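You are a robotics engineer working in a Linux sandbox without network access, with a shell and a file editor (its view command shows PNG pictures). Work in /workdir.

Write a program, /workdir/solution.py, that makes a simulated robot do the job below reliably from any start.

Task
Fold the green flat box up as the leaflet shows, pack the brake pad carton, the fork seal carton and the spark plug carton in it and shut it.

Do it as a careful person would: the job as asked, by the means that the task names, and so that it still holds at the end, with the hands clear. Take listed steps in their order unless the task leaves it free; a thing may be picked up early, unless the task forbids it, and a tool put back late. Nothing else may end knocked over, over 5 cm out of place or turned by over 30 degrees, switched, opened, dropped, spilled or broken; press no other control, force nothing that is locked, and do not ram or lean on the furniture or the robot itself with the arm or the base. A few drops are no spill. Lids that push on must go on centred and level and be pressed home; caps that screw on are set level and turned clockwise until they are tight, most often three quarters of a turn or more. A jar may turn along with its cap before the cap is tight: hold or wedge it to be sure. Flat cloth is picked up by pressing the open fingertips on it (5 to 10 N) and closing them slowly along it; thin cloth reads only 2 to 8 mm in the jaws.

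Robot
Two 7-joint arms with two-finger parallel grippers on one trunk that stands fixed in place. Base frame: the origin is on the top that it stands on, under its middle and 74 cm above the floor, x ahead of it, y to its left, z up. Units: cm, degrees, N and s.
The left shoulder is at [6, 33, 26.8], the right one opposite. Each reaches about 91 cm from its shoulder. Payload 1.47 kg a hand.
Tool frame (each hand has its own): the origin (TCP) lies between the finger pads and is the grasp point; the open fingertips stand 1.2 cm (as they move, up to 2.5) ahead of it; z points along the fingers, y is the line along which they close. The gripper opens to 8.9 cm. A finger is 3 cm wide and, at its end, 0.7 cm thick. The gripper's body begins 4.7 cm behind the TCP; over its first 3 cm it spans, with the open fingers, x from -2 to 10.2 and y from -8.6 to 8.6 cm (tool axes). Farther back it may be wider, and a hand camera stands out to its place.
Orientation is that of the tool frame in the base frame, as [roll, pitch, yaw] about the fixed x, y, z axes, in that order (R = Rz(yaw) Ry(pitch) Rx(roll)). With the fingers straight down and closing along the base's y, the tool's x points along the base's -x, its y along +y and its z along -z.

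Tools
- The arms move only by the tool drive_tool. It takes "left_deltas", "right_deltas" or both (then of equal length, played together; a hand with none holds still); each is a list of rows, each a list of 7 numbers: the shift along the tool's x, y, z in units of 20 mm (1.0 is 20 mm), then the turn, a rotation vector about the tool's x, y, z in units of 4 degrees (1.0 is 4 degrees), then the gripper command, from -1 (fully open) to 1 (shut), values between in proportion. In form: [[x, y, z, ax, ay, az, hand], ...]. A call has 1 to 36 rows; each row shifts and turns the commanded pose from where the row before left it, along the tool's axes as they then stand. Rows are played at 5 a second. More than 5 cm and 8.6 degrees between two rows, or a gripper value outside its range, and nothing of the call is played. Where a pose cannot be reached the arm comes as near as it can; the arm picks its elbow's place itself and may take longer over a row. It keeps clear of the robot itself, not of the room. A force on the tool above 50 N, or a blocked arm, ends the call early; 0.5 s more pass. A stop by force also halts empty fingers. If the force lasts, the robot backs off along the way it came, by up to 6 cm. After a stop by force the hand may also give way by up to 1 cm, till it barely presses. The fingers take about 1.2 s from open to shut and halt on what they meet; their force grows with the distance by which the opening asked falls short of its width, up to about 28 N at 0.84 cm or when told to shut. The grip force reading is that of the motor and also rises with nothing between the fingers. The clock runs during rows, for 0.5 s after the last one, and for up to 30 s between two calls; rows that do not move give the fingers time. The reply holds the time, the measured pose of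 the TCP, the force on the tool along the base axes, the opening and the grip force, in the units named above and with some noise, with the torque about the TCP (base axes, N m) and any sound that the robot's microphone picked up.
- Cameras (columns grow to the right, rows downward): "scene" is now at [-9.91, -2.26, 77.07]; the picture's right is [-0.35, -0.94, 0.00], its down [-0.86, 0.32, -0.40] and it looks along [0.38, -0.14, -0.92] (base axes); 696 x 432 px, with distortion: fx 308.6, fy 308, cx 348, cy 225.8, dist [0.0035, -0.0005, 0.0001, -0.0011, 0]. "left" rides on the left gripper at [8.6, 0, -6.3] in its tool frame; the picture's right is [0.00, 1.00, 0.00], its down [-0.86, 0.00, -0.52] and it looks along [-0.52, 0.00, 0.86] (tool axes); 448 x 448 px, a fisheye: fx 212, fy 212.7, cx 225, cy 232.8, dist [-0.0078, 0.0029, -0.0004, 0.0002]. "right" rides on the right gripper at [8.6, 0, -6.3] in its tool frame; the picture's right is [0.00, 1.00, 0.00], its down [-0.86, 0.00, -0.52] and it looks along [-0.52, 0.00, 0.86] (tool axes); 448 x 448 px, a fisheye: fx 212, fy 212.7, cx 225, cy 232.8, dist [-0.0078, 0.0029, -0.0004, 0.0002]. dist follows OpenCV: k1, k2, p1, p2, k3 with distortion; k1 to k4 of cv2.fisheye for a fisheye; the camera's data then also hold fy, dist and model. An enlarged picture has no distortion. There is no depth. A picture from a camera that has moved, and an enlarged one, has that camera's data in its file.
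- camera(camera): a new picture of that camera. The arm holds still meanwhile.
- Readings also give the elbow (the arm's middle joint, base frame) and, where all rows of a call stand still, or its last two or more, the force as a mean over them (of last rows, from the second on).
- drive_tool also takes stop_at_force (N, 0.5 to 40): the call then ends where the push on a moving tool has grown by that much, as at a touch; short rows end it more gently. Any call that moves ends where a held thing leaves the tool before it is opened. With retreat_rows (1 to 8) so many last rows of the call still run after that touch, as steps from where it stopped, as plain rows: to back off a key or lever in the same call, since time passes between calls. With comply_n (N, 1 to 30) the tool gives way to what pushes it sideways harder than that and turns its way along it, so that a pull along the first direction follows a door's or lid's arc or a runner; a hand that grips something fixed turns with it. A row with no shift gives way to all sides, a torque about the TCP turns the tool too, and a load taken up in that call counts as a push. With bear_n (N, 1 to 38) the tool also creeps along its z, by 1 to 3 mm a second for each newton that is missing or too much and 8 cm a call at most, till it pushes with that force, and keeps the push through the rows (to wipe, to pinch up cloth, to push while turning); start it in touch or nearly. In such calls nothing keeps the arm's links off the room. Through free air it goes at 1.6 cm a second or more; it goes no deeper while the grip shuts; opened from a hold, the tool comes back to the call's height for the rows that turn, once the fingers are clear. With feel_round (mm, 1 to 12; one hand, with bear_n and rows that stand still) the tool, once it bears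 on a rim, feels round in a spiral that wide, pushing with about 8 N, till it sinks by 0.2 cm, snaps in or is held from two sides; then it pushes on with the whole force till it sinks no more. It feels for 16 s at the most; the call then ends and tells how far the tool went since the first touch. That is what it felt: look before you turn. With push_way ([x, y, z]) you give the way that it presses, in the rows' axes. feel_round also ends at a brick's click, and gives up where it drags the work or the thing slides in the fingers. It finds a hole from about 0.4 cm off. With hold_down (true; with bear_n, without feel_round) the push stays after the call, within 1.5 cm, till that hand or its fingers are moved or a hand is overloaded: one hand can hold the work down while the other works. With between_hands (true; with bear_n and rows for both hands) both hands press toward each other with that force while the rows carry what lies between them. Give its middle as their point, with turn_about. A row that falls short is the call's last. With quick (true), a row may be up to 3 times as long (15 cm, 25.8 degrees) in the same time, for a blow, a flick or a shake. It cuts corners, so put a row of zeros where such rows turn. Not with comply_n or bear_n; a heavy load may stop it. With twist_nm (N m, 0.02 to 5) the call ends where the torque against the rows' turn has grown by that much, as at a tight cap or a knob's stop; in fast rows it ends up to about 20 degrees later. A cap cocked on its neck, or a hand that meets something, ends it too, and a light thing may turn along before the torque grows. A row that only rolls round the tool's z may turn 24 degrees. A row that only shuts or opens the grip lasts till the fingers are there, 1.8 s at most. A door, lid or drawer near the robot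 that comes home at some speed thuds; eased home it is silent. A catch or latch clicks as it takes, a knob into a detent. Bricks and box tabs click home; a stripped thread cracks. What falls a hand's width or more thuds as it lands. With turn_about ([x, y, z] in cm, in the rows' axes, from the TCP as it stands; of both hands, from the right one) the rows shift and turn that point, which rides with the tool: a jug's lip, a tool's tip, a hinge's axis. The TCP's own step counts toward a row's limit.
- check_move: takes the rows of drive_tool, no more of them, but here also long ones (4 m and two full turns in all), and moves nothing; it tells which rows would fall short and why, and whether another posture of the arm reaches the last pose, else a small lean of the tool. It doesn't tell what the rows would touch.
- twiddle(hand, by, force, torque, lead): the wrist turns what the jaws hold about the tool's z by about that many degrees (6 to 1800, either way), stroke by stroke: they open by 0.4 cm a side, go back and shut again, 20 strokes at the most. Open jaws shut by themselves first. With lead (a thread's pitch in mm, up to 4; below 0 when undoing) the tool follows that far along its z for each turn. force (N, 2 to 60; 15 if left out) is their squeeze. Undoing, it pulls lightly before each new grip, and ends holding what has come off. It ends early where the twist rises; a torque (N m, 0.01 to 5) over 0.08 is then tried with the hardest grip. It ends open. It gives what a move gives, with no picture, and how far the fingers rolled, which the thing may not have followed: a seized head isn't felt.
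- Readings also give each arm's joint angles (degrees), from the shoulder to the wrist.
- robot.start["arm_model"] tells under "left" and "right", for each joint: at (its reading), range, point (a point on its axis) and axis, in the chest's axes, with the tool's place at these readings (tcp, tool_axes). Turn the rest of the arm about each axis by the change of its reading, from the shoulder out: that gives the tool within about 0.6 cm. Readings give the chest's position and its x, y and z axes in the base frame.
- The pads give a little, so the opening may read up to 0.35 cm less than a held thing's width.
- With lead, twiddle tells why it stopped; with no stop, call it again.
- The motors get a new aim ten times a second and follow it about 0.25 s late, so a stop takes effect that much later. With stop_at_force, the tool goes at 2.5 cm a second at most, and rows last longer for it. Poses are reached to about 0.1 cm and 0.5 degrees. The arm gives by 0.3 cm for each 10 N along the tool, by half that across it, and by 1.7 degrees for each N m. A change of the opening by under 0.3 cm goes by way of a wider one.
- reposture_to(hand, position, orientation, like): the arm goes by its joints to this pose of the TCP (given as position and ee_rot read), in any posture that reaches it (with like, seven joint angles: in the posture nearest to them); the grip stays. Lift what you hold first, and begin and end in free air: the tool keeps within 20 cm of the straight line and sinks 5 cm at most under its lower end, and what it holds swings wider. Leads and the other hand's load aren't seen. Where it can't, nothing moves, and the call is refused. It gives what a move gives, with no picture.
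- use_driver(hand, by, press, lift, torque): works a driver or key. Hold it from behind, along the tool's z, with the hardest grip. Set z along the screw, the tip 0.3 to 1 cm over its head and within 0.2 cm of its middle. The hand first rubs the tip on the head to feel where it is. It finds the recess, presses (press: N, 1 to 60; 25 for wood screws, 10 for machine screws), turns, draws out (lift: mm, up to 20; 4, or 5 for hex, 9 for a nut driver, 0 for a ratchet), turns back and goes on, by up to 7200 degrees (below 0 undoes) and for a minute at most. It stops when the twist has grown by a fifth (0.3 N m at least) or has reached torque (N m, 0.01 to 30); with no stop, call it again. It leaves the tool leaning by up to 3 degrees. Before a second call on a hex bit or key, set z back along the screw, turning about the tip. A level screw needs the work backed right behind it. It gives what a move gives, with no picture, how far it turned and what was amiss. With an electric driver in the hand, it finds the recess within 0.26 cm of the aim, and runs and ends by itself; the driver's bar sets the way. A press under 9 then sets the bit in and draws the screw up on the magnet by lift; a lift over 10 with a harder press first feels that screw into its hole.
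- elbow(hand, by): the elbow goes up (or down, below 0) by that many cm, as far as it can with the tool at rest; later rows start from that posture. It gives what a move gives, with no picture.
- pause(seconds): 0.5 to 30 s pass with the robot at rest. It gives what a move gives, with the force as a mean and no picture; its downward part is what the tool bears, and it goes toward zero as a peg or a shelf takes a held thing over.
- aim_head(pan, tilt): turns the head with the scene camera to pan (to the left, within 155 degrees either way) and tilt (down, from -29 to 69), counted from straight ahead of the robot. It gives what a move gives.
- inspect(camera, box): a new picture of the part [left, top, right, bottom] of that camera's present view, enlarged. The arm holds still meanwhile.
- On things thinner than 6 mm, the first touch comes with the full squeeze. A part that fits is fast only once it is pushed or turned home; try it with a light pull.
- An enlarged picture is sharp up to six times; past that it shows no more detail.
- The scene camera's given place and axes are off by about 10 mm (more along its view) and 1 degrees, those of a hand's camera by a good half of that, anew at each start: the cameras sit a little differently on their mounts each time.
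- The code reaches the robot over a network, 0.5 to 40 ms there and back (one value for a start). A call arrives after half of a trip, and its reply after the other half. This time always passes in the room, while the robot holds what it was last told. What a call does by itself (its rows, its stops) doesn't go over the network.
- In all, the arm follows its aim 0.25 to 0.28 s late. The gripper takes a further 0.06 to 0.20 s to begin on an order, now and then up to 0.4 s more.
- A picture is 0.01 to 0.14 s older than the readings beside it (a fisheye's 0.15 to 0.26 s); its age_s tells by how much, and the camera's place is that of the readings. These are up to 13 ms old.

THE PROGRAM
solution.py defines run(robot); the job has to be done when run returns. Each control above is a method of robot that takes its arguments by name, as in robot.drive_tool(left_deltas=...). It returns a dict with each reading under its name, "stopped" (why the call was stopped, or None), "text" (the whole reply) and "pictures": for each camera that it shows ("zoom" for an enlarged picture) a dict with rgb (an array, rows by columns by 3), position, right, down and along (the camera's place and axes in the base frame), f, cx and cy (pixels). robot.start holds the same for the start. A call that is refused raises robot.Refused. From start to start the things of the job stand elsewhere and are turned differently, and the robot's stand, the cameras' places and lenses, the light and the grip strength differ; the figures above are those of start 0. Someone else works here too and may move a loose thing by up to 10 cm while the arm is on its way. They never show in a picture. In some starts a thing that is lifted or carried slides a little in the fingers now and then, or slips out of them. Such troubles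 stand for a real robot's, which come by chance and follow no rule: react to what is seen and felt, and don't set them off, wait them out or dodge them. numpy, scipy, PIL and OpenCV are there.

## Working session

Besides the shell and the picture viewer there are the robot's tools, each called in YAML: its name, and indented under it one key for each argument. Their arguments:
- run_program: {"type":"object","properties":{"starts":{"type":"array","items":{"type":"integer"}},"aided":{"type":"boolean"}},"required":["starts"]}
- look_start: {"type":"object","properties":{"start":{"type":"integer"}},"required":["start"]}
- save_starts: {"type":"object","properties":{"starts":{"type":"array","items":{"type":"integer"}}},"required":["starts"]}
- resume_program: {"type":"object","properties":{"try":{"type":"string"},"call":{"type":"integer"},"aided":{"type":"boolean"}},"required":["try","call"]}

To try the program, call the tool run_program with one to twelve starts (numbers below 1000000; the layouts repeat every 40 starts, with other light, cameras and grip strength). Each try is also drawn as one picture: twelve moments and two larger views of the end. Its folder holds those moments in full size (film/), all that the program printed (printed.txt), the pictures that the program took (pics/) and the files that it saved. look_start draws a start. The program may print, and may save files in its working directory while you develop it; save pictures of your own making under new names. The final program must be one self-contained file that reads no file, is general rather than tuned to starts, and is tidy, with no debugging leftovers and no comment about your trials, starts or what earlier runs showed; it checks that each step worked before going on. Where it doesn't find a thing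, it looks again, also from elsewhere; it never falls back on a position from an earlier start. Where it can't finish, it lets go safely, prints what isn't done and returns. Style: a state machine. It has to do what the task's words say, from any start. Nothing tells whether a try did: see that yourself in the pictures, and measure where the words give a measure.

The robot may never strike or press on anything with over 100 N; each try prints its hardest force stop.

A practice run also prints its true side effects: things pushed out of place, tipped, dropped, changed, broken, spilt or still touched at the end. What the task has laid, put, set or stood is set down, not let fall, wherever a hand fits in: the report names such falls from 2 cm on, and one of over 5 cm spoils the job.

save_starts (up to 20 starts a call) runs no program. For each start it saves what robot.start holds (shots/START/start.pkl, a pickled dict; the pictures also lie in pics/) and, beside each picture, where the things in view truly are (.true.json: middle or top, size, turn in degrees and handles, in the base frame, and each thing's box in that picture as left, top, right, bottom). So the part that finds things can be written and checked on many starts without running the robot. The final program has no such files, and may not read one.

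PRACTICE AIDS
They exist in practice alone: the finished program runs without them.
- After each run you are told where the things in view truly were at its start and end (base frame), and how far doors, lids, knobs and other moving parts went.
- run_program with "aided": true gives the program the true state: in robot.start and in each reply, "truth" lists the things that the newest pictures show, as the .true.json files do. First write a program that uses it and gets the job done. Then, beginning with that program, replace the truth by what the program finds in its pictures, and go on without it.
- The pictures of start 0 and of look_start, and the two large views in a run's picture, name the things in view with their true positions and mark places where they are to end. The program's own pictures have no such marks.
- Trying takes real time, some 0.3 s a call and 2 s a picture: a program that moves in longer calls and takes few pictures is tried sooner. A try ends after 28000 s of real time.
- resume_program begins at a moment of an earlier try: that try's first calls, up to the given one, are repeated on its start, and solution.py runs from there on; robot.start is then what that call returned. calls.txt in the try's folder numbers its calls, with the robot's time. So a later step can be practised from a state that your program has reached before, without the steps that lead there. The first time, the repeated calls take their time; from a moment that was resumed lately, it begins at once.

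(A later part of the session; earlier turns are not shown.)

```bash
cd /workdir && cat src/f_plan.py
```

```text
# ---------------------------------------------------------------- choosing places and postures

AMPLE = 4.      # more room than this is no better
NO_ROOM = -9.
SWIVELS = 0., 25., -25.     # of an elbow round its arm's line


def placed(places, pose):
    """A pose of the box frame in the base frame, for one place of the box or many."""
    position, rotation, width = pose
    return to_base(places, position), turn(UP, np.asarray(places)[..., 2]) @ rotation, width


def reach(body, hand, poses, swivel=0.):
    """The room that an arm leaves along poses, and its postures and balls there."""
    postures, slack = body.arms[hand].follow(poses, swivel)
    widths = np.reshape([pose[2] for pose in poses], (-1,) + (1,) * (postures.ndim - 2))
    balls = body.arms[hand].balls(postures, widths)
    return np.minimum(slack, body.room.clearance(balls).min(0)), postures, balls


@dataclass
class Stance:
    """How the arms stand for a step, and the room that this leaves."""
    room: float = NO_ROOM
    worker: str = None
    variant: float = None
    posture: np.ndarray = None
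    hold: np.ndarray = None
    hold_posture: np.ndarray = None


def stances(body, step, places, swivels):
    """The roomiest stance for a step at each place of the box."""
    best, room = [Stance()] * len(places), np.full(len(places), NO_ROOM)
    spot = None if step.hold is None else to_base(places, step.hold)
    for worker, variant, swivel in itertools.product(HANDS, step.variants, swivels):
        held = len(step.keys(variant))
        keys = [placed(places, pose) for pose in step.keys(variant) + [pair[0] for pair in step.pairs(variant)]]
        far = np.array([norm((position - body.arms[worker].foot)[:, :2]) for position, _, _ in keys])
        near = np.flatnonzero((room < AMPLE) & (far.max(0) < 82) & (far.min(0) > 14))
        if not len(near):
            continue
        free, postures, balls = reach(body, worker, [(key[0][near], key[1][near], key[2]) for key in keys], swivel)
        if spot is None:
            for i, k in zip(near, range(len(near))):
                if free[k] > room[i]:
                    room[i], best[i] = free[k], Stance(free[k], worker, variant, postures[0, k])
            continue
        for rotation in step.holding(places, body.arms[OTHER[worker]].foot):
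            ks = np.flatnonzero((free > np.maximum(room[near], -1)) & (room[near] < AMPLE))
            if not len(ks):
                break
            where = near[ks]
            poses = [fingers_at(spot[where] + UP * height, rotation[where]) for height in (CLEAR, 0)]
            poses += [placed(places[where], pair[1]) for pair in step.pairs(variant)]
            left, holding, hold_balls = reach(body, OTHER[worker], poses, swivel)
            hand = from_base(places[where, None], hold_balls[1, :, 4:len(HAND_BALLS)])
            rim = (distances(hand, RIM) - HAND_BALLS[4:, 3:4]).min((-1, -2))
            mine, its = [0, *range(len(keys))], [0] + [1] * held + list(range(2, len(poses)))
            gap = gap_between(balls[mine][:, ks], hold_balls[its])
            left = np.min([left, free[ks], 2 * rim + 2, gap[0] - 2, 2 * gap.min(0)], 0)
            for j in np.flatnonzero(left > room[where]):
                room[where[j]] = left[j]
                best[where[j]] = Stance(left[j], worker, variant, postures[0, ks[j]], rotation[where[j]], holding[0, j])
    return best


def footing(room, outline, places):
    """How well the card lies at places: clear of everything, and mostly on the table."""
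    def spread(points):
        return to_base(places[:, None], np.array(points))
    inner = outline[::2] * [0.35, 1, 1]
    return np.min([room.distance(spread(np.r_[outline, inner])).min(1) + 1.5, room.inside(spread(outline)).min(1) + 14,
                   room.inside(spread([(x, y, 0) for x in (-7, 7) for y in (-6, 12)])).min(1)], 0)


class Chart:
    """Places of the box on a grid: how well each step can be done at each, and the ways between them."""
    move_cost = 40.

    def __init__(self, body, place):
        self.body = body
        x, y = (place[:2] + 1.5) % 3 - 1.5
        axes = x + np.arange(9, 70, 3), y + np.arange(-69, 70, 3), place[2] + np.arange(-180, 180, 10)
        self.places = np.stack(np.meshgrid(*axes, indexing='ij'), -1).reshape(-1, 3)
        self.index = np.arange(len(self.places)).reshape([len(axis) for axis in axes])
        self.far = np.array([norm(self.places[:, :2] - arm.foot[:2]) for arm in body.arms.values()])
        self.footings = [footing(body.room, outline, self.places) for outline, _ in STAGES]
        sample = (np.indices(self.index.shape).sum(0).ravel() % 2 == 0) & (self.far.max(0) < 95)
        self.costs = {step: self.rate(step, np.where(sample & (free > 1), free, NO_ROOM), (0.,))
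                      for (_, steps), free in zip(STAGES, self.footings) for step in steps}
        # The flat card cannot be turned, so the few places that it can be slid to get a closer look.
        free = np.where(self.near(place, 1, 1), AMPLE, np.where(self.near(place, 25, 1), self.footings[0] + 0.5, NO_ROOM))
        for step in STAGES[0][1]:
            self.costs[step] = np.minimum(self.costs[step], self.rate(step, free, SWIVELS))

    def rate(self, step, free, swivels):
        """The cost of doing a step at each of the places where the card lies free."""
        fit = np.flatnonzero(free > 0.8)
        pressed = to_base(self.places[fit, None], np.array(step.grounded))
        room = np.minimum(free[fit], self.body.room.inside(pressed).min(1))
        fit, room = fit[room > 0.3], np.minimum(room[room > 0.3], AMPLE)
        room = np.minimum(room, [stance.room for stance in stances(self.body, step, self.places[fit], swivels)])
        cost = np.full(len(self.places), np.inf)
        cost[fit] = np.where(room > 0, 8 * (AMPLE - room) ** 2, np.inf)
        return cost

    def links(self, stage, turning):
        """Neighbouring places (from, to) and the cost of sliding the card between them."""
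        free, index = self.footings[stage], self.index
        toll = 1 + 4 * np.maximum(3 - free, 0) ** 2 + 30 * np.minimum(free, 0) ** 2 + np.maximum(self.far.min(0) - 62, 0) ** 2
        pairs = [(index[1:], index[:-1], 3), (index[:, 1:], index[:, :-1], 3),
                 (index[1:, 1:], index[:-1, :-1], 4.2), (index[1:, :-1], index[:-1, 1:], 4.2)]
        pairs += [(index, np.roll(index, 1, 2), 3)] * turning
        a, b, length = (np.concatenate([np.broadcast_to(pair[i], pair[0].shape).ravel() for pair in pairs]) for i in range(3))
        return np.r_[a, b], np.r_[b, a], np.tile(length * (toll[a] + toll[b]) / 4, 2)

    def near(self, place, distance, angle):
        return (norm(self.places[:, :2] - place[:2]) < distance) & (np.abs(wrap(self.places[:, 2] - place[2])) < angle)

    def shun(self, step, place):
        """Make a place, where a step has given trouble, less inviting for it."""
        self.costs[step] = self.costs[step] + 25 * self.near(place, 7, 25)

    def plan(self, done, place):
        """The steps that remain, each with the places that lead to the one where it is done."""
        count = len(self.places)
        off = norm(self.places[:, :2] - place[:2]) + np.abs(wrap(self.places[:, 2] - place[2])) / 3
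        start = np.where(self.near(place, 2.8, 6) | (off == off.min()), off, np.inf)
        states, trail = {frozenset(done): start}, {}
        for stage, (_, steps) in enumerate(STAGES):
            for _ in set(steps) - set(done):
                following = {}
                for state, cost in states.items():
                    a, b, length = self.links(stage, bool(state))
                    seeds = np.flatnonzero(np.isfinite(cost))
                    graph = sparse.csr_matrix((np.r_[length, cost[seeds] + self.move_cost],
                                               (np.r_[a, np.full(len(seeds), count)], np.r_[b, seeds])), (count + 1,) * 2)
                    moved, before = (part[:count] for part in dijkstra(graph, indices=count, return_predecessors=True))
                    for step in (step for step in steps if step not in state):
                        total = np.minimum(cost, moved) + self.costs[step]
                        trail.setdefault(state | {step}, []).append((total, step, cost <= moved, before))
                        following[state | {step}] = np.minimum(following.get(state | {step}, np.inf), total)
                states = following
        (state, cost), = states.items()
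        if not np.isfinite(cost.min()):
            raise Trouble('there is no place on the table where the arms can do all the steps')
        plan, at = [], cost.argmin()
        while state in trail:
            _, step, stayed, before = min(trail[state], key=lambda option: option[0][at])
            way = [at]
            while not stayed[at] and before[way[0]] != count:
                way.insert(0, before[way[0]])
            plan.insert(0, (step, self.places[way]))
            state, at = state - {step}, way[0]
        return plan


def stepped(corners):
    """Places, close together, along straight moves between places."""
    way = [corners[0]]
    for corner in corners[1:]:
        change = np.r_[corner[:2] - way[-1][:2], wrap(corner[2] - way[-1][2])]
        count = int(max(norm(change[:2]) / 1.5, abs(change[2]) / 4)) + 1
        way += list(way[-1] + np.outer(np.arange(1, count + 1) / count, change))
    return np.array(way)


def straightened(room, outline, corners):
    """A way through places that leaves out the corners that it can."""
    kept, i = [corners[0]], 0
    while i < len(corners) - 1:
        for j in range(len(corners) - 1, i, -1):
            least = min(footing(room, outline, np.array(corners[i:j + 1])).min(), 3)
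            if footing(room, outline, stepped([corners[i], corners[j]])).min() > least - 0.3:
                break
        kept.append(corners[j])
        i = j
    return stepped(kept)
```

```bash
cd /workdir && sed -n 7,80p runs/068_start44/log.txt | cut -c1-170; echo ----; sed -n 200,275p runs/068_start73/log.txt | cut -c1-170
```

```text
room 314.5 [-55.5 -27.5] [102.5 52.5] [83.9 -26.2 314.5] real 640s
t10 r642 #13 == clear_way left side [48.6 -62.2 -24.6] 
 carton blue r13 q0.98 [60.2 -22.6 83 ] ('err', array([-0.1, -0.4]), 1.0, 0)
 carton blue r13 q0.98 [60.2 -22.4 83 ] ('err', array([-0.1, -0.2]), 1.0, 0)
 carton blue r3 q0.91 [29.9 18.2 0 ] ('err', array([-0.4, 0.2]), 8.0, 0)
 STOP in row 8 (right hand): changed by as much as was asked
 carton blue r6 q0.98 [30 18.1 0 ] ('err', array([-0.4, 0.1]), 1.0, 0)
t74 r708 #37 == clear_way left side [48.6 -62.2 -24.6] 
 carton yellow r13 q0.90 [44.3 -23.4 45 ] ('err', array([-0.3, -0.8]), 1.2, 0)
 carton yellow r13 q0.83 [44.5 -23.4 45 ] ('err', array([-0.1, -0.8]), 1.2, 0)
 STOP (left hand): the held thing left the tool
 TEXT heard: thud
clear_way: the left arm was stopped on its way: stopped (left hand): the held thing left the tool; the commanded pose is now the measured one
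 fit#18 n6 q0.97 err[0.8 -0.1] 0.5
 carton blue r14 q0.95 [30.5 17.6 0 ] ('err', array([0.1, -0.4]), 1.0, 0)
 carton yellow r14 q0.67 [15.5 -14.9 124 ] ('err', array([0.1, 0.1]), 1.2, 0)
 carton red r14 q0.92 [34.7 -40.8 59 ] ('err', array([-0.4, 0.2]), 1.1, 0)
t112 r771 #65 == clear_way left side [48.7 -61.8 -24.5] 
 carton red r13 q0.96 [35.1 -41.2 59 ] ('err', array([-0 , -0.2]), 1.1, 0)
 carton red r13 q0.94 [35.1 -41.2 59 ] ('err', array([-0 , -0.2]), 1.1, 0)
 STOP (right hand): the held thing left the tool
 TEXT heard: thud
clear_way: the right arm was stopped on its way: stopped (right hand): the held thing left the tool; the commanded pose is now the measured one
 fit#26 n6 q0.00 err[0.5 -0.1] 0.5
 fit#26 n6 q0.00 [48.8 -62.4 -24.8] err[0.5 0.4] 0.2
 fit#26 n6 q0.00 [48.8 -62.4 -24.8] err[0.5 0.5] 0.2
 carton blue r14 q0.64 [31 17.2 77 ] ('err', array([0.6, -0.8]), 1.0, 0)
 carton yellow r14 q0.65 [15 -16.6 122 ] ('err', array([-0.4, -1.6]), 1.2, 0)
 carton red r14 q-0.72 [17.9 -9.3 32 ] ('err', array([-21.3, 22.1]), 1.1, 0)
 carton red r55 q0.76 [39.2 -31.8 81 ] ('err', array([0 , -0.4]), 1.1, 0)
 fit#32 n6 q0.00 err[0.9 0.6] 0.4
 fit#32 n6 q0.00 [48.2 -62.6 -24.7] err[0.9 0.9] 0.3
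 fit#32 n6 q0.00 [48.2 -62.6 -24.7] err[0.9 0.9] 0.3
 fit#38 n6 q0.98 err[0.4 0 ] 0.4
t213 r934 #123 == clear_way left side [49 -62.1 -24.6] 
 carton blue r13 q0.95 [30.6 18.2 0 ] ('err', array([0.2, 0.2]), 1.0, 0)
 carton blue r13 q0.94 [30.8 18.4 0 ] ('err', array([0.4, 0.4]), 1.0, 0)
 carton blue r3 q0.84 [27.4 23.9 272 ] ('err', array([0.4, -0.4]), 8.1, 0)
 STOP in row 8 (right hand): changed by as much as was asked
 carton blue r6 q0.95 [27.1 24.4 0 ] ('err', array([0.1, -0.1]), 1.0, 0)
t253 r997 #148 == clear_way left side [49 -62.1 -24.6] 
 carton yellow r13 q0.87 [15.1 -14.9 124 ] ('err', array([-0.3, 0.1]), 1.2, 0)
 carton yellow r13 q0.89 [15.2 -15 124 ] ('err', array([-0.2, 0 ]), 1.2, 0)
 STOP (right hand): the held thing left the tool
 TEXT heard: thud
clear_way: the right arm was stopped on its way: stopped (right hand): the held thing left the tool; the commanded pose is now the measured one
 fit#50 n6 q0.00 err[0.4 -0.1] 0.5
 fit#50 n6 q0.00 [49.1 -62.2 -24.7] err[0.3 0.2] 0.3
 fit#50 n6 q0.00 [49.1 -62.2 -24.7] err[0.3 0.2] 0.3
 carton blue r14 q0.57 [27.2 23.8 85 ] ('err', array([0.2, -0.8]), 1.0, 0)
 carton yellow r14 q0.79 [13.8 -2.1 74 ] ('err', array([-0.1, -0.4]), 1.2, 0)
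 carton red r14 q0.90 [39.5 -31.8 83 ] ('err', array([0.3, -0.4]), 1.1, 0)
 fit#56 n6 q0.93 err[-0.1 -0 ] 0.8
t318 r1117 #189 == clear_way right side [49.6 -62.2 -24.2] 
 carton yellow r13 q0.88 [14.1 -1.5 72 ] ('err', array([0.2, 0.2]), 1.2, 0)
 carton yellow r13 q0.88 [13.9 -2 70 ] ('err', array([0 , -0.3]), 1.2, 0)
 STOP (right hand): the held thing left the tool
 TEXT heard: thud
clear_way: the right arm was stopped on its way: stopped (right hand): the held thing left the tool; the commanded pose is now the measured one
 fit#64 n6 q0.00 err[0 -0] 0.7
 fit#64 n6 q0.00 [49.1 -62.7 -24.5] err[0.1 0.6] 0.5
 fit#64 n6 q0.00 [54.6 -51.1 152.2] err[-0.6 12.2] 177.2
 carton blue r14 q0.60 [27.8 23.6 87 ] ('err', array([0.8, -0.9]), 1.0, 0)
 carton yellow r14 q0.78 [14.3 -0.7 63 ] ('err', array([0.2, -0.2]), 1.2, 0)
 carton red r14 q0.82 [39.5 -31.9 83 ] ('err', array([0.3, -0.5]), 1.1, 0)
 fit#70 n6 q0.92 err[0.5 0.4] 0.5
t381 r1224 #230 == clear_way left side [48.8 -62.4 -24.5] 
 carton red r13 q0.96 [39.1 -31.5 83 ] ('err', array([-0.1, -0.1]), 1.1, 0)
 carton red r13 q0.95 [39.2 -31.4 83 ] ('err', array([0., -0]), 1.1, 0)
 carton red r3 q0.70 [18 12.4 0 ] ('err', array([0 , 0.4]), 8.3, 0)
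 STOP in row 8 (right hand): changed by as much as was asked
 carton red r6 q0.95 [17.8 12.1 0 ] ('err', array([-0.4, 0.1]), 1.1, 0)
t416 r1273 #253 == slide left side [48.8 -62.4 -24.5] [42.6 -23.2 -24.6]
 fit#75 n1 q0.74 err[0.2 -0.7] 0.5
----
 carton red r13 q0.97 [12.1 -12 2 ] ('err', array([-0.1, -0.1]), 1.1, 0)
 carton red r13 q0.90 [12.1 -12 0 ] ('err', array([-0.1, -0.1]), 1.1, 0)
 fit#111 n1 q0.89 err[-0.1 -0 ] -0.3
 carton red r3 q0.84 [35.3 -31.1 175.7] ('err', array([0.1, 0.1]), 8.2, 0)
 carton red r6 q0.97 [35.2 -30.8 175 ] ('err', array([-0 , 0.2]), 1.4, 0)
t978 r2170 #679 == pack cartons [32.8 -28.8 -4.3] 
t978 r2171 #679 == fold lid [32.8 -28.8 -4.3] 
 fit#115 n2 q0.88 err[0.2 0 ] -0.3
 fit#117 n2 q0.89 err[0.3 0 ] -0.3
 pinched t1001 l tip[9.3 20.5 1.7] F[2 -3 0] H[-1 1 18] w0.3 | d[0.3 0 ] RLW=90
 wall t1007 l tip[9.2 15.7 10.2] F[3 4 -4] H[-0 1 18] w0.3 | d[0.2 -0 ] BW=52 L=-8
 let go t1012 l tip[9.1 15.4 17.1] F[-0 -0 -1] H[0 0 17] w3.2 | d[0.2 -0 ] BW=16 L=-1
 on wall[0.1 -7.1 5.4] t1018 l tip[9.1 15.4 17.1] F[-1 0 -0] H[-4 1 13] w3.2 | d[0.2 -0 ] 
 raised t1027 l tip[0.1 11.6 17.1] F[0 1 -1] H[-1 -1 10] | d[0.3 0 ] BW=76 L=10
 135 t1033 l tip[0 4.9 9.8] F[1 1 2] H[-1 0 10] | d[0.3 0 ] BW=91 L=42
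 157 t1037 l tip[0.1 5.7 6.6] F[1 -0 4] H[1 -0 0] | d[0.2 -0 ] L=62
 on wall[0 -6.9 5.2] t1041 l tip[0.1 5.8 6.7] F[0 2 6] H[-6 1 14] | d[0.3 0 ] LF=90
 tucked t1041 l tip[0.1 5.8 6.7] F[0 2 6] H[-6 1 14] | d[0.3 0 ] 
 STOP in row 3 (right hand): passed its limit at 50 N 
fold: stopped in row 3 (right hand): the force on the tool passed its limit at 50 N (the readings are from after the stop); the commanded pose is now the measured one
 fit#124 n6 q0.54 err[0.1 -0 ] -0.3
 fit#124 n6 q0.16 [32.2 -30.2 -28 ] err[0.2 1.1] -25.0
 fit#124 n6 q0.00 [ 83.7 -21.1 -144.6] err[46.2 -22.8] -141.6
 gauge False BW 16/42 L -1/29 LF 56/58
 fit#124 n6 q0.54 err[0.1 -0 ] -0.3
 fit#124 n6 q0.16 [32.2 -30.2 -28 ] err[0.2 1.1] -25.0
 fit#124 n6 q0.00 [ 83.7 -21.1 -144.6] err[46.2 -22.8] -141.6
 fit#130 n6 q0.54 err[-0 -0.2] -0.1
 fit#130 n6 q0.00 [32.7 -42.5 3.9] err[1.1 13.1] 6.9
 fit#130 n6 q0.00 [ 95.7 -31.3 -101.8] err[10.9 -61.8] -98.8
 gauge True BW 49/42 L 25/29 LF 62/58
 fit#130 n6 q0.97 err[0.2 -0.2] -0.1
t1102 r2455 #747 == fold lid [32.8 -29 -3.1] 
 fit#132 n2 q0.97 err[0.1 0 ] -0.6
 fit#134 n2 q0.97 err[0.1 0 ] -0.6
 on wall[0.1 -7.3 5.3] t1148 l tip[8.9 23.9 10 ] F[-1 -1 -0] H[-1 0 12] | d[0.1 0 ] BW=42 L=29 LF=58
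 raised t1156 l tip[-0 11.4 17.3] F[-0 1 1] H[-2 1 12] | d[0.1 0 ] BW=59 L=35
 135 t1162 l tip[-0.1 4.7 9.7] F[0 -1 0] H[-1 -1 11] | d[0.1 0 ] BW=85 L=52
 157 t1166 l tip[0.1 5.6 6.5] F[1 -0 3] H[1 -0 0] | d[0.1 0 ] BW=91 L=65
 on wall[0 -7 5.2] t1170 l tip[0.1 5.7 6.6] F[-1 1 4] H[-6 -2 13] | d[0.1 -0.1] LF=91
 tucked t1170 l tip[0.1 5.7 6.6] F[-1 1 4] H[-6 -2 13] | d[0.1 -0.1] 
 STOP in row 4 (right hand): passed its limit at 50 N 
fold: stopped in row 4 (right hand): the force on the tool passed its limit at 50 N (the readings are from after the stop); the commanded pose is now the measured one
 fit#141 n6 q0.49 err[0 -0.1] -0.2
 fit#141 n6 q0.96 [33 -29.5 -3.1] err[0 -0.1] -0.1
 gauge True BW 57/45 L 17/33 LF 62/58
 fit#141 n6 q0.96 err[0.1 -0.1] -0.1
t1186 r2589 #791 == fold lid [32.9 -29.5 -3.1] 
 fit#143 n2 q0.47 err[0.1 -0 ] -0.1
 fit#143 n2 q0.46 [33.9 -23.8 -5.5] err[-0 -5.6] -0.5
 fit#146 n3 q0.43 err[0 -0] -0.0
 fit#146 n3 q0.00 [34.1 -20.5 -5 ] err[0 -9] 0.0
fold: the box is not where it was
 fit#152 n6 q0.45 err[0.2 -0.1] 0.5
 fit#152 n6 q0.41 [33.7 -21 -5.2] err[0.4 -8.4] -0.2
 fit#152 n6 q0.39 [33.7 -21 -5 ] err[0.3 -8.4] 0.0
 gauge True BW 33/20 L 9/23 LF 62/47
 fit#152 n6 q0.98 err[0.2 -0.1] 0.3
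t1242 r2699 #818 == fold lid [33.1 -29.3 -4.7] 
 fit#154 n2 q0.89 err[0.1 -0 ] -0.0
 fit#156 n2 q0.90 err[0.1 0.1] -0.2
 pinched t1295 l tip[8.9 18.3 5.7] F[-1 -2 -1] H[0 1 15] w0.3 | d[0 0.1] BW=7 L=29 LF=58 RLW=86
 wall t1299 l tip[9.1 15.6 9.7] F[2 2 -4] H[0 1 16] w0.3 | d[0.1 0.1] BW=56 L=-13
 let go t1303 l tip[9.1 15.5 16.6] F[-0 -0 0] H[-0 -0 15] w3.2 | d[0.1 0.1] BW=13 L=1
 on wall[0.2 -7.2 5.4] t1311 l tip[9.1 15.5 16.6] F[1 -1 0] H[-3 1 15] w3.2 | d[0.1 0.1] 
 raised t1319 l tip[-0.1 11.5 16.7] F[1 1 0] H[-3 1 13] | d[0.1 0.1] BW=65 L=27
 135 t1325 l tip[-0.2 4.8 9.1] F[-0 -1 2] H[-2 -2 14] | d[0.1 0.1] BW=91 L=48
 157 t1330 l tip[-0.2 5.8 6 ] F[-1 -1 3] H[0 -0 0] | d[0.1 0.1] L=71
 on wall[0 -6.9 5.2] t1334 l tip[-0.1 5.9 6.1] F[-2 2 6] H[-2 -3 12] | d[0.1 0.1] LF=99
 tucked t1334 l tip[-0.1 5.9 6.1] F[-2 2 6] H[-2 -3 12] | d[0.1 0.1] 
 159 t1335 l tip[0.1 4.6 6.5] F[1 6 6] H[-4 -2 11] | d[0.1 0.1] 
 162 t1336 l tip[0.1 3.4 6.3] F[1 4 5] H[-3 -3 12] | d[0.1 0.1] L=75 LF=102
 165 t1337 l tip[0.1 2.7 6.4] F[0 6 6] H[-3 -2 12] | d[0.1 0.1] L=77
 168 t1338 l tip[0.1 2.1 6.3] F[0 6 7] H[-2 -3 12] | d[0.1 0.1] L=79
 171 t1339 l tip[0.1 2.1 6.2] F[1 7 10] H[-2 -3 12] | d[0.1 0.1] 
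 173 t1339 l tip[0.1 1.9 6.1] F[-0 8 11] H[-3 -1 13] | d[0.1 0.1] L=81 LF=105
```

```bash
cd /workdir && cat src/e_steps.py
```

```text
# ---------------------------------------------------------------- the steps of the leaflet

STIFFNESS = 14.     # of an arm across its tool, in N/cm
NOTCH = 0.7     # a step on the back of each finger lies this far behind its tip


def mirrored(half, z):
    """Points round an outline, of which the right half is given."""
    return along([(x, y, z) for x, y in half + [(-x, y) for x, y in half[::-1]] + half[:1]])


LID_OUTLINE = [(13.2, 18.3), (13.2, 26.2), (8.5, 28.2), (7.5, 32.2)]
FLAT = mirrored([(9.3, -18.4), (14.4, -13), (14.4, 13)] + LID_OUTLINE, 1)
SIDES_UP = mirrored([(9.3, -18.4), (11, -13.7), (11, 13)] + LID_OUTLINE, 1)
FRONT_UP = mirrored([(10, -8.5), (10, 13)] + LID_OUTLINE, 1)
WINGS_UP = mirrored([(10, -8.5), (10, 28.5)], 1)
RIM = along([(x, y, WALL) for x, y in ((4.3, EAR_Y), (SIDE_X, EAR_Y), (SIDE_X, -7.5), (-SIDE_X, -7.5),
                                       (-SIDE_X, EAR_Y), (-4.3, EAR_Y))])     # the top of the walls and the back ears


def fingers_at(tip, rotation, width=0.):
    """The pose that puts the middle between the fingertips at a point."""
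    return tip - rotation[..., 2] * finger_length(width), rotation, width


class Step:
    """One hand presses the card on the table at `hold`, leaning towards `away`; the other works."""
    name, hold, away, weight, brace = '', None, 0., 18., 0.
    grounded = [vec(0, 0, 0)]       # points that need the table under them
    variants = (90, -90)
    result = {}     # the fold angles that the step should leave
    enough = None   # the least progress that has to be seen afterwards

    def progress(self, angles):
        return angles[self.name]

    def shapes(self):
        """Fold angles that the step may leave, done or not."""
        return [{name: angle} for name in self.result for angle in np.arange(-35., 125, 6)]

    def needs_hold(self, angles):
        return True

    def keys(self, variant):
        """The poses, in the box frame, that the working hand has to reach; the first is clear of the box."""
        raise NotImplementedError

    def pairs(self, variant):
        """Further poses of the working hand, each with the pose that the holding hand has then."""
        return []

    def holding(self, places, foot):
        """Attitudes for the holding hand: leaning away from the work, or towards its own arm."""
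        away = places[:, 2] + self.away
        inward = wrap(azimuth(foot - to_base(places, self.hold)) - away)
        return [attitude(away + np.clip(inward, -swing, swing), lean, camera) for swing, lean, camera in
                ((45, 28, 180), (90, 45, 180), (0, 22, 90), (0, 22, -90), (75, 28, 90), (75, 28, -90))]

    def perform(self, job):
        raise NotImplementedError


class Fold(Step):
    """Fold a panel that lies flat: prise its edge off the table, then push it over its crease."""
    lean, bulk, grip, brace = 18., TIP, 11., 5.
    prising = 0, 8, 16, 25, 34, 43      # far enough for the crease to take a set

    def __init__(self, name, crease, out, length, angle, hold):
        self.name, self.crease, self.out, self.length, self.angle = name, vec(*crease, 0), out, length, angle
        self.hold, self.away, self.result = vec(*hold, CARD), out + 180, {name: 0.6 * (angle - 10)}
        self.enough = self.result[name] - 16
        self.grounded = [self.hold, self.crease + heading(out) * (length + 1.5)]

    def pose(self, variant, x, z, lean, width=0.):
        """Fingers with their innermost tip edge x out from the crease and z above the table."""
        out = heading(self.out)
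        tip = self.crease + x * out + z * UP + (self.bulk + width / 2) * (out * cos(lean) - UP * sin(lean))
        return fingers_at(tip, attitude(self.out, lean, variant), width)

    def corner(self, job):
        """Where (x, z) the innermost tip edge of the working hand is."""
        tip = job.tip() - self.crease
        lean = np.degrees(np.arccos(-job.body.pose(job.stance.worker)[1][2, 2].clip(-1, 1)))
        return vec(tip @ heading(self.out) - self.bulk * cos(lean), tip[2] + self.bulk * sin(lean))

    @staticmethod
    def arc(angle, radius):
        """Where a point of the panel's outer face is (x, z) at a fold angle."""
        return vec(radius * cos(angle) + CARD / 2 * sin(angle), CARD / 2 * (1 - cos(angle)) + radius * sin(angle))

    def edge(self, angle):
        """Where the panel's edge is (x, z) while it is prised up."""
        return self.arc(angle, self.length)

    def notched(self, edge):
        """Where the tip is (x, z) when the panel's edge sits firmly in the notch on the finger's back."""
        return np.maximum(edge * (1 - 0.4 / norm(edge)) - NOTCH * vec(sin(self.lean), cos(self.lean)), [-99, 0.45])

    def path(self):
        under = [self.notched(self.edge(angle)) for angle in (28, 40, 55)]
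        return under + [self.arc(angle, self.length - 1) for angle in np.linspace(70, self.angle, 7)]

    def keys(self, variant):
        path = self.path()
        return [self.pose(variant, self.length + 1.2, CLEAR, 0), self.pose(variant, self.length + 1.2, 0, 0),
                self.pose(variant, self.length + 1.2, 0.5, self.lean),
                self.pose(variant, *max(path, key=lambda point: point[1]), self.lean),
                self.pose(variant, *path[-1], self.lean)]

    def bite(self, job):
        """Wedge a corner of the shut fingers against the panel's edge and lift it by friction; tells if it slipped."""
        body, hand = job.body, job.stance.worker
        inward = -heading(self.out + job.place[2])
        position, rotation, _ = self.pose(job.stance.variant, self.length + 1.2, 0, 0)
        rotation = turn(heading(self.out + 90), -2) @ turn(heading(self.out), -2) @ turn(UP, 3) @ rotation
        job.approach([(position + 0.6 * UP, rotation, 0.)])
        job.work([(position - 0.1 * UP, rotation, 0.)], 0.15)
        body.press(hand, [(-UP, 3)])
        body.shift(hand, 1.2 * inward, 0.4)
        body.press(hand, [(-UP, 3), (inward, self.grip)], 1.8)
        job.log('edge')
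        if -body.force(hand) @ inward < 5:      # the edge stands off the table already
            return False
        for last, angle in zip(self.prising, self.prising[1:]):
            x, z = self.edge(angle) - self.edge(last)
            more = np.clip((self.grip + body.force(hand) @ inward) / STIFFNESS, -0.2, 0.4)
            body.shift(hand, z * UP + (more + 0.1 - x) * inward, 0.3)
            if -body.force(hand) @ inward < 1.5:
                job.log(f'lost {angle}')
                return last < 25
        job.log('prised')
        return False

    def ease_off(self, job):
        """Let the panel sink back gently."""
        x, z = self.corner(job)
        job.work([self.pose(job.stance.variant, self.length + out, height, 0) for out, height in
                  ((0, max(0.4, z / 2.5)), (1.2, 0.6))] if x > self.length - 1 else
                 [self.pose(job.stance.variant, self.length + 1.2, max(z, 0.6), 0)], 0.4)

    def resisted(self, job, angle):
        """Whether the panel pushes back on the fingers, as it does when they hold it at that angle."""
        job.body.call('pause', seconds=1)
        force = np.array(job.body.reading[job.stance.worker + '_mean force'])
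        job.log(f'felt {angle} {force @ (heading(self.out + job.place[2]) * sin(angle) - UP * cos(angle)):.1f}')
        return force @ (heading(self.out + job.place[2]) * sin(angle) - UP * cos(angle)) > 1.5

    def prise(self, job):
        """Leave the panel's edge standing off the table; tells if that seemed to work."""
        slipped = self.bite(job)
        self.ease_off(job)
        return not slipped

    def sweep(self, job):
        """Get the fingers under the panel and take it along its path."""
        variant, path = job.stance.variant, self.path()
        job.approach([self.pose(variant, self.length + 1.2, 0.9, self.lean)])
        job.log('set')
        job.work([self.pose(variant, self.length + x, z, self.lean) for x, z in ((0.7, 0.3), (-0.4, 0.4))], 0.3)
        job.work([self.pose(variant, *point, self.lean) for point in path[:3]], 0.7)
        job.work([self.pose(variant, *point, self.lean) for point in path[3:]])

    def lift(self, job):
        variant = job.stance.variant
        job.work([self.pose(variant, self.length + 1.2, CLEAR, 0)], 3)
        for again in range(4):
            if again:
                job.steady(self)
            if not self.prise(job):
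                continue
            self.sweep(job)
            if self.resisted(job, self.angle):
                return
            job.work([self.pose(variant, *self.path()[-1] + [0.5, 2], self.lean), self.pose(variant, 2, CLEAR + 2, self.lean),
                      self.pose(variant, self.length + 2, CLEAR + 2, 0)], 3)
        raise Trouble(f'the {self.name} did not come off the table')

    def perform(self, job):
        variant = job.stance.variant
        self.lift(job)
        x, z = np.clip(self.path()[-1] - self.corner(job), -0.5, 0.5)
        job.body.shift(job.stance.worker, x * heading(self.out + job.place[2]) + z * UP, 0.3)
        job.body.call('pause', seconds=5)
        job.log('held')
        back = [self.arc(angle, self.length - 0.5) for angle in np.linspace(self.angle - 15, self.angle / 2 - 3, 5)]
        job.work([self.pose(variant, *point, self.lean) for point in back + [vec(back[-1][0] + 1.4, CLEAR)]], 2)
        job.log('left')


class Ear(Step):
    """Sweep an ear of a raised side round its upright crease."""
    variants, weight = (0, 90, 180, -90), 10.

    def __init__(self, name, side, end):
        self.name, self.mirror = name, vec(side, end, 0)
        self.angle, self.enough = (164, 82) if end > 0 else (150, 69)   # a back ear that sticks out jams the back wall
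        self.result = {name: 0.61 * (self.angle - 10)}
        self.hold, self.away = vec(-2 * side, -2 * end, CARD), azimuth(-self.mirror)

    def pose(self, variant, angle, z=1.5):
        """Shut fingers against the ear's outer face at a fold angle."""
        rotation = attitude(variant)
        outward, behind = vec(-sin(angle), cos(angle), 0) * self.mirror, vec(cos(angle), sin(angle), 0) * self.mirror
        bulk = np.abs(behind @ rotation[:, :2]) @ [1.5, 1.3] + CARD / 2
        return fingers_at(vec(SIDE_X + 0.3, EAR_Y, 0) * self.mirror + 3.3 * outward + bulk * behind + z * UP, rotation)

    def keys(self, variant):
        return [self.pose(variant, -52, CLEAR), self.pose(variant, -52), self.pose(variant, self.angle)]

    def perform(self, job):
        variant, start = job.stance.variant, min(-52, job.card.angles[self.name] - 32)
        job.approach([self.pose(variant, start, z) for z in (CLEAR, 1.5)])
        job.work([self.pose(variant, angle) for angle in np.linspace(-30, self.angle, 12)], 1.8)
        job.body.call('pause', seconds=4)
        job.log('held')
        job.work([self.pose(variant, angle) for angle in np.linspace(self.angle - 20, 65, 4)]
                 + [self.pose(variant, 65, CLEAR)], 3)
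        job.log('left')


class Front(Fold):
    """Raise the front wall, roll its inner half over the ears and pinch the tabs into their slots."""
    grip, prising = 10., (0, 6, 14, 23, 33, 43, 48)

    def __init__(self):
        super().__init__('front wall', (0, -WALL_Y), -90., 10.05, 160, (0, 3))
        self.result = dict.fromkeys(('front wall', 'wall top', 'inner wall'), 90.)
        self.enough = None      # the tabs are heard and the wall is felt

    def holding(self, places, foot):
        leaning = [attitude(places[:, 2] + self.away, 32, camera) for camera in (90, -90)]
        return leaning + super().holding(places, foot)

    def shapes(self):
        raised = itertools.product((1, 12, 26, 44, 52), (1, 20, 55), (1, 36, 52))
        return [dict(zip(self.result, shape)) for shape in (*raised, (90, 78, 101), (90, 90, 90)) if shape[2] < shape[1] + 1]

    def edge(self, angle):
        return self.arc(min(angle, 4 + angle / 10), WALL) + self.arc(angle, self.length - WALL)

    def path(self):
        curling = [self.notched(self.edge(angle)) for angle in (20, 32, 44, 56)]
        raising = [self.notched(self.arc(angle, 8.9)) for angle in (45, 58)] + [self.arc(angle, 8) for angle in (72, 86, 100)]
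        return curling + raising + [vec(-2.7, 7.8), vec(-3.5, 7), vec(-3.5, 6)]

    def prise(self, job):
        """A second bite is needed before a finger fits well under the edge."""
        if not Fold.prise(self, job):
            return False
        job.log('first')
        return Fold.prise(self, job)

    def astride(self, variant, x, z, width, lean=38):
        """Open fingers with the tip of the outer pad at (x, z)."""
        return self.pose(variant, x - (width + TIP) * cos(lean), z + (width + TIP) * sin(lean), lean, width)

    def rolling(self, variant):
        """The outer finger keeps the front wall upright while the inner one turns the inner wall down."""
        return [self.astride(variant, -0.05, z, width, lean) for z, width, lean in
                ((4.4, 3.7, 46), (4.1, 3.7, 38), (3.4, 3.7, 28), (3.3, 3.35, 18), (3.2, 3., 8), (2.9, 2.55, 0), (2, 2.55, 0), (1.1, 2.55, 0))]

    def keys(self, variant):
        return super().keys(variant) + [self.pose(variant, -4.3, 3, 2), self.astride(variant, 3.8, 2.2, 8.5),
                                        self.astride(variant, 0, 4.4, 8.5, 46), self.rolling(variant)[-1]]

    def curl(self, job):
        """Give all three creases a set, so that the open fingers can span the wall."""
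        variant = job.stance.variant
        self.lift(job)
        for x, z, lean in ((-3.4, 5.2, 18), (-3.3, 4.4, 14), (-4.5, 3.7, 8), (-4.3, 3.0, 2), (-4.1, 2.4, 0)):
            job.work([self.pose(variant, x, z, lean)], 0.6)
            if job.body.force(job.stance.worker)[2] > 20:
                break
        job.log('shut')
        job.work([self.pose(variant, x, z, 14) for x, z in ((-3.8, 4.5), (-3, 7.5), (-1, 10), (1, 11.5))], 1.5)
        job.card.angles.update(zip(self.result, (52, 55, 45)))
        job.log('released')

    def roll(self, job):
        """Pinch the inner wall against the front wall and drag it down; tells if it got there."""
        body, hand, variant = job.body, job.stance.worker, job.stance.variant
        job.approach([self.astride(variant, 8, 9.5, 8.5), self.astride(variant, 3.8, 2.2, 8.5)], 2)
        job.work([self.astride(variant, -0.05, 4.4, 8.5, 46)], 1)
        job.log('up')
        for pose in self.rolling(variant):
            job.work([pose], 1.5)
            job.log('roll')
            if body.opening(hand) > pose[2] + 1.2:
                return False
        job.work([self.astride(variant, 0.1, 1.1, 1.3, 0)])
        for width in (0.5, 0.):
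            job.work([self.pose(variant, -0.35 - TIP - width / 2, 1.1, 0, width)])
            body.call('pause', seconds=1)
            job.log('pinched')
            if body.opening(hand) < 1.1:
                break
        else:
            return False
        body.press(hand, [(-UP, 19)], 0.8)
        job.log('dragged')
        return True

    def release(self, job):
        """Open the fingers outwards, so that the wall cannot stay wedged between them, and lift them."""
        body, hand = job.body, job.stance.worker
        outwards = body.aim[hand][0] + 1.5 * heading(self.out + job.place[2])
        body.move(hand, [(outwards, None, min(OPEN, body.opening(hand) + 5))])
        body.rise(hand, 2)

    def press_top(self, job, x):
        """Press on the top of the wall, so far from its middle; tells if it was firm."""
        body, hand = job.body, job.stance.worker
        above = [self.pose(job.stance.variant, -0.55 - TIP, z, 0) for z in (CLEAR + 1, 5.8, 5.1)]
        above = [(position + [x, 0, 0], *rest) for position, *rest in above]
        job.approach(above[:2])
        job.work(above[2:], 0.2)
        firm = body.press(hand, [(-UP, 10)], 0.8) and body.press(hand, [(-UP, 30)])
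        job.log(f'top {firm} {body.clicks}')
        body.rise(hand, 2)
        return firm

    def perform(self, job):
        body = job.body
        if job.card.angles[self.name] < 38 and not body.clicks:
            self.curl(job)
        for _ in range(6):
            try:
                rolled = body.clicks >= 2 or self.roll(job)
            finally:
                self.release(job)
            job.log(f'left {rolled} {body.clicks}')
            job.card.angles.update(zip(self.result, (90, 78, 101) if rolled else (52, 55, 45)))
            job.steady(self)
            if rolled or job.card.angles[self.name] > 80:
                for x in (0, 4, -4):
                    if not self.press_top(job, x):
                        body.clicks = 0
                    if body.clicks != 1:
                        break
            if body.clicks >= 2:
                return
        raise Trouble('the tabs of the front wall did not click')


class Pack(Step):
    """Lay the cartons on the box's floor."""
    name = 'cartons'

    def keys(self, variant):
        return [fingers_at(vec(x, 0, z), attitude(variant), 7) for x, z in ((0, CLEAR + 3), (-5, 1), (5, 1))]


class Lid(Fold):
    """Crease the back wall by a wing, push it up with the lid, and bring the lid down while the other hand tucks its flap in."""
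    variants = (1, -1)      # the wing that is used
    lean, bulk, brace = 15., 1.5, 0.

    def __init__(self):
        super().__init__('lid', (0, WALL_Y), 90., FLAP_Y - WALL_Y + CARD / 2, 110, (2.7, -2.6))
        self.hold[2] += 2.2
        self.result, self.enough = {'back wall': 90., 'lid': 88., 'lid flap': 80.}, 172

    def progress(self, angles):
        return angles['back wall'] + angles['lid']

    def shapes(self):
        return [dict(zip(self.result, (wall, lid, 80 if lid > 70 else 62)))
                for wall in np.arange(1., 95, 8) for lid in np.arange(1., 95, 8) if lid < max(wall + 30, 60)]

    def needs_hold(self, angles):
        return angles['back wall'] < min(10 + angles['lid'], 30)

    def pose(self, variant, x, z, lean, width=0.):
        return super().pose(0, x, z, lean, width)

    def holding(self, places, foot):
        return [attitude(places[:, 2] - 90, 20)]

    @staticmethod
    def by_wing(side, wall, lid, width, short=0.):
        """Fingers astride a wing, with the back wall and the lid at fold angles, drawn back by so much."""
        tip, rotation = vec(side * WING_X, 20.5, 1.5), attitude(90, 20 - min(wall + lid, 42))
        for y, angle in ((LID_Y, lid), (WALL_Y, wall)):
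            hinge = vec(0, y, CARD / 2)
            tip = hinge + turn([1, 0, 0], angle) @ (tip - hinge)
        return fingers_at(tip - short * rotation[:, 2], rotation, width)

    @staticmethod
    def in_front(y, z, lean=0.):
        """The holding hand before the box, with the edge of its tips that is next to the lid at (y, z)."""
        return fingers_at(vec(0, y - 1.5 * cos(lean), z - 1.5 * sin(lean)), attitude(-90, lean))

    def over(self, angle, radius):
        """Fingers on the lid, once the back wall stands; the lid is shut at 180 degrees."""
        x, z = vec(0, WALL) + self.arc(angle, radius)
        heel = 3 * max(0, sin(self.lean) - cos(self.lean) * sin(angle))     # on a level lid, the tips' other edge touches first
        return self.pose(0, x, z + heel, self.lean)

    def path(self):
        below = 2.8 * vec(sin(self.lean), cos(self.lean))
        return [self.edge(angle) - below for angle in np.linspace(12, 72, 7)] + [self.arc(84, 17.6)]

    def keys(self, variant):
        return [self.by_wing(variant, 0, 0, 3, CLEAR), self.by_wing(variant, 0, 0, 0), self.by_wing(variant, 60, -18, 0),
                self.pose(variant, self.length + 2.5, 1.5, self.lean)]

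    def pairs(self, variant):
        return [(self.over(110, 12), self.in_front(-7.1, 5.5, 20)), (self.over(172, 8), self.in_front(-7, 5.3, 8)),
                (self.over(180, 11), self.in_front(-11, 6.4, 8))]

    def crease_wall(self, job):
        """Lift the lid by a wing until the back wall's crease has a set."""
        side, start = job.stance.variant, vec(job.card.angles['back wall'], job.card.angles['lid'])
        job.approach([self.by_wing(side, *start, 3.2, short) for short in (CLEAR, 3.5)])
        job.work([self.by_wing(side, *start, width) for width in (3.2, 0)], 1.5)
        job.watch('pinched')
        job.work([self.by_wing(side, *start * (1 - wall / 60) + (wall, lid), 0)
                  for wall, lid in ((15, 0), (30, -3), (45, -10), (60, -18))])
        job.body.call('pause', seconds=2)
        job.log('wall')
        job.work([self.by_wing(side, wall, lid, 0) for wall, lid in ((48, -8), (36, -2))])
        job.work([self.by_wing(side, 36, -2, 3.2, short) for short in (0, CLEAR)], 2)
        job.card.angles.update({'back wall': 16., 'lid': -1.})
        job.log('let go')

    def stand_on_wall(self, job, poses):
        """Bring the holding hand down on the top of the front wall."""
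        body, holder = job.body, OTHER[job.stance.worker]
        lag = body.lag(holder)
        body.move(holder, [(position + lag, *rest) for position, *rest in (placed(job.place, pose) for pose in poses)], 0.6)
        body.shift(holder, -0.6 * UP, 0.15)
        body.press(holder, [(-UP, 14)], 1.)
        job.log('on wall', holder)

    def step_back(self, job, poses):
        holder = OTHER[job.stance.worker]
        job.body.shift(holder, 0.8 * UP)
        job.body.move(holder, [placed(job.place, pose) for pose in poses])

    def bring_over(self, job):
        """Push the lid up from behind and down until its flap is within the front wall."""
        body, hand = job.body, job.stance.worker
        body.level = 19.
        body.shift(OTHER[hand], 4 * UP)
        self.step_back(job, [self.in_front(-7.1, 7.5, 20)])
        self.stand_on_wall(job, [self.in_front(-7.1, 5.85, 20)])
        job.work([self.pose(0, self.length + 2.5, z, self.lean) for z in (19, 1.5)], 3)
        job.work([self.pose(0, *point, self.lean) for point in self.path()], 1.5)
        job.log('raised')
        job.work([self.over(angle, radius) for angle, radius in ((96, 12.8), (110, 12), (122, 9.5), (135, 7))], 0.5,
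                 stop_at_force=20)
        job.log('135')
        self.step_back(job, [self.in_front(-10.4, 6.6, 20), self.in_front(-10.4, 6.4)])
        job.work([self.over(angle, radius) for angle, radius in ((147, 5.2), (157, 4.2))], 0.6)
        job.watch('157')
        self.stand_on_wall(job, [self.in_front(-9, 6.3), self.in_front(-6.85, 5.65, 8)])
        job.watch('tucked')
        for angle, radius in ((159, 6), (162, 7), (165, 7.5), (168, 8), (171, 8), (173, 8)):
            job.work([self.over(angle, radius)], 0.5)
            job.log(f'{angle}')
            if body.force(hand)[2] > 16:
                break
        job.watch('entered')
        self.step_back(job, [self.in_front(-11, 6.4, 8)])
        job.log('alone')

    def perform(self, job):
        body, hand, angles = job.body, job.stance.worker, job.card.angles
        if job.held:
            self.crease_wall(job)
        if min(angles['back wall'], angles['lid']) < 70:
            self.bring_over(job)
        else:
            self.step_back(job, [self.in_front(-11, 13, 8)])
            job.approach([self.over(140, 11), self.over(160, 10)])
        for radius in (9.5, 11):
            job.work([self.over(177, radius)], 0.5)
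        body.press(hand, [(-UP, 12)], 1.2)
        down = job.tip()[2] < WALL + 0.8
        body.call('pause', seconds=3)
        job.log('pressed')
        body.shift(hand, UP, 0.3)
        body.shift(hand, 3 * UP, 0.6)
        body.level = 10.
        job.let_go()
        body.call('pause', seconds=3)
        job.watch('left')
        if not down:
            raise Trouble('the lid did not go down')


STAGES = [  # the card's outline before each stage, and the stage's steps, whose order is free
    (FLAT, [Fold('left side', (-SIDE_X, 0), 180., WALL, 152, (2, 0)), Fold('right side', (SIDE_X, 0), 0., WALL, 152, (-2, 0))]),
    (SIDES_UP, [Ear('left front ear', -1, -1), Ear('right front ear', 1, -1),
                Ear('left back ear', -1, 1), Ear('right back ear', 1, 1)]),
    (SIDES_UP, [Front()]),
    (FRONT_UP, [Fold('left lid wing', (-WING_X, 22.2), 180., 4., 163, (2, 21)),
                Fold('right lid wing', (WING_X, 22.2), 0., 4., 163, (-2, 21)),
                Fold('lid flap', (0, FLAP_Y), 90., 3.96, 106, (0, 18))]),
    (WINGS_UP, [Pack()]),
    (WINGS_UP, [Lid()])]
STEPS = [step for _, steps in STAGES for step in steps]

def outline_before(step):
    return next(outline for outline, steps in STAGES if step in steps)
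```

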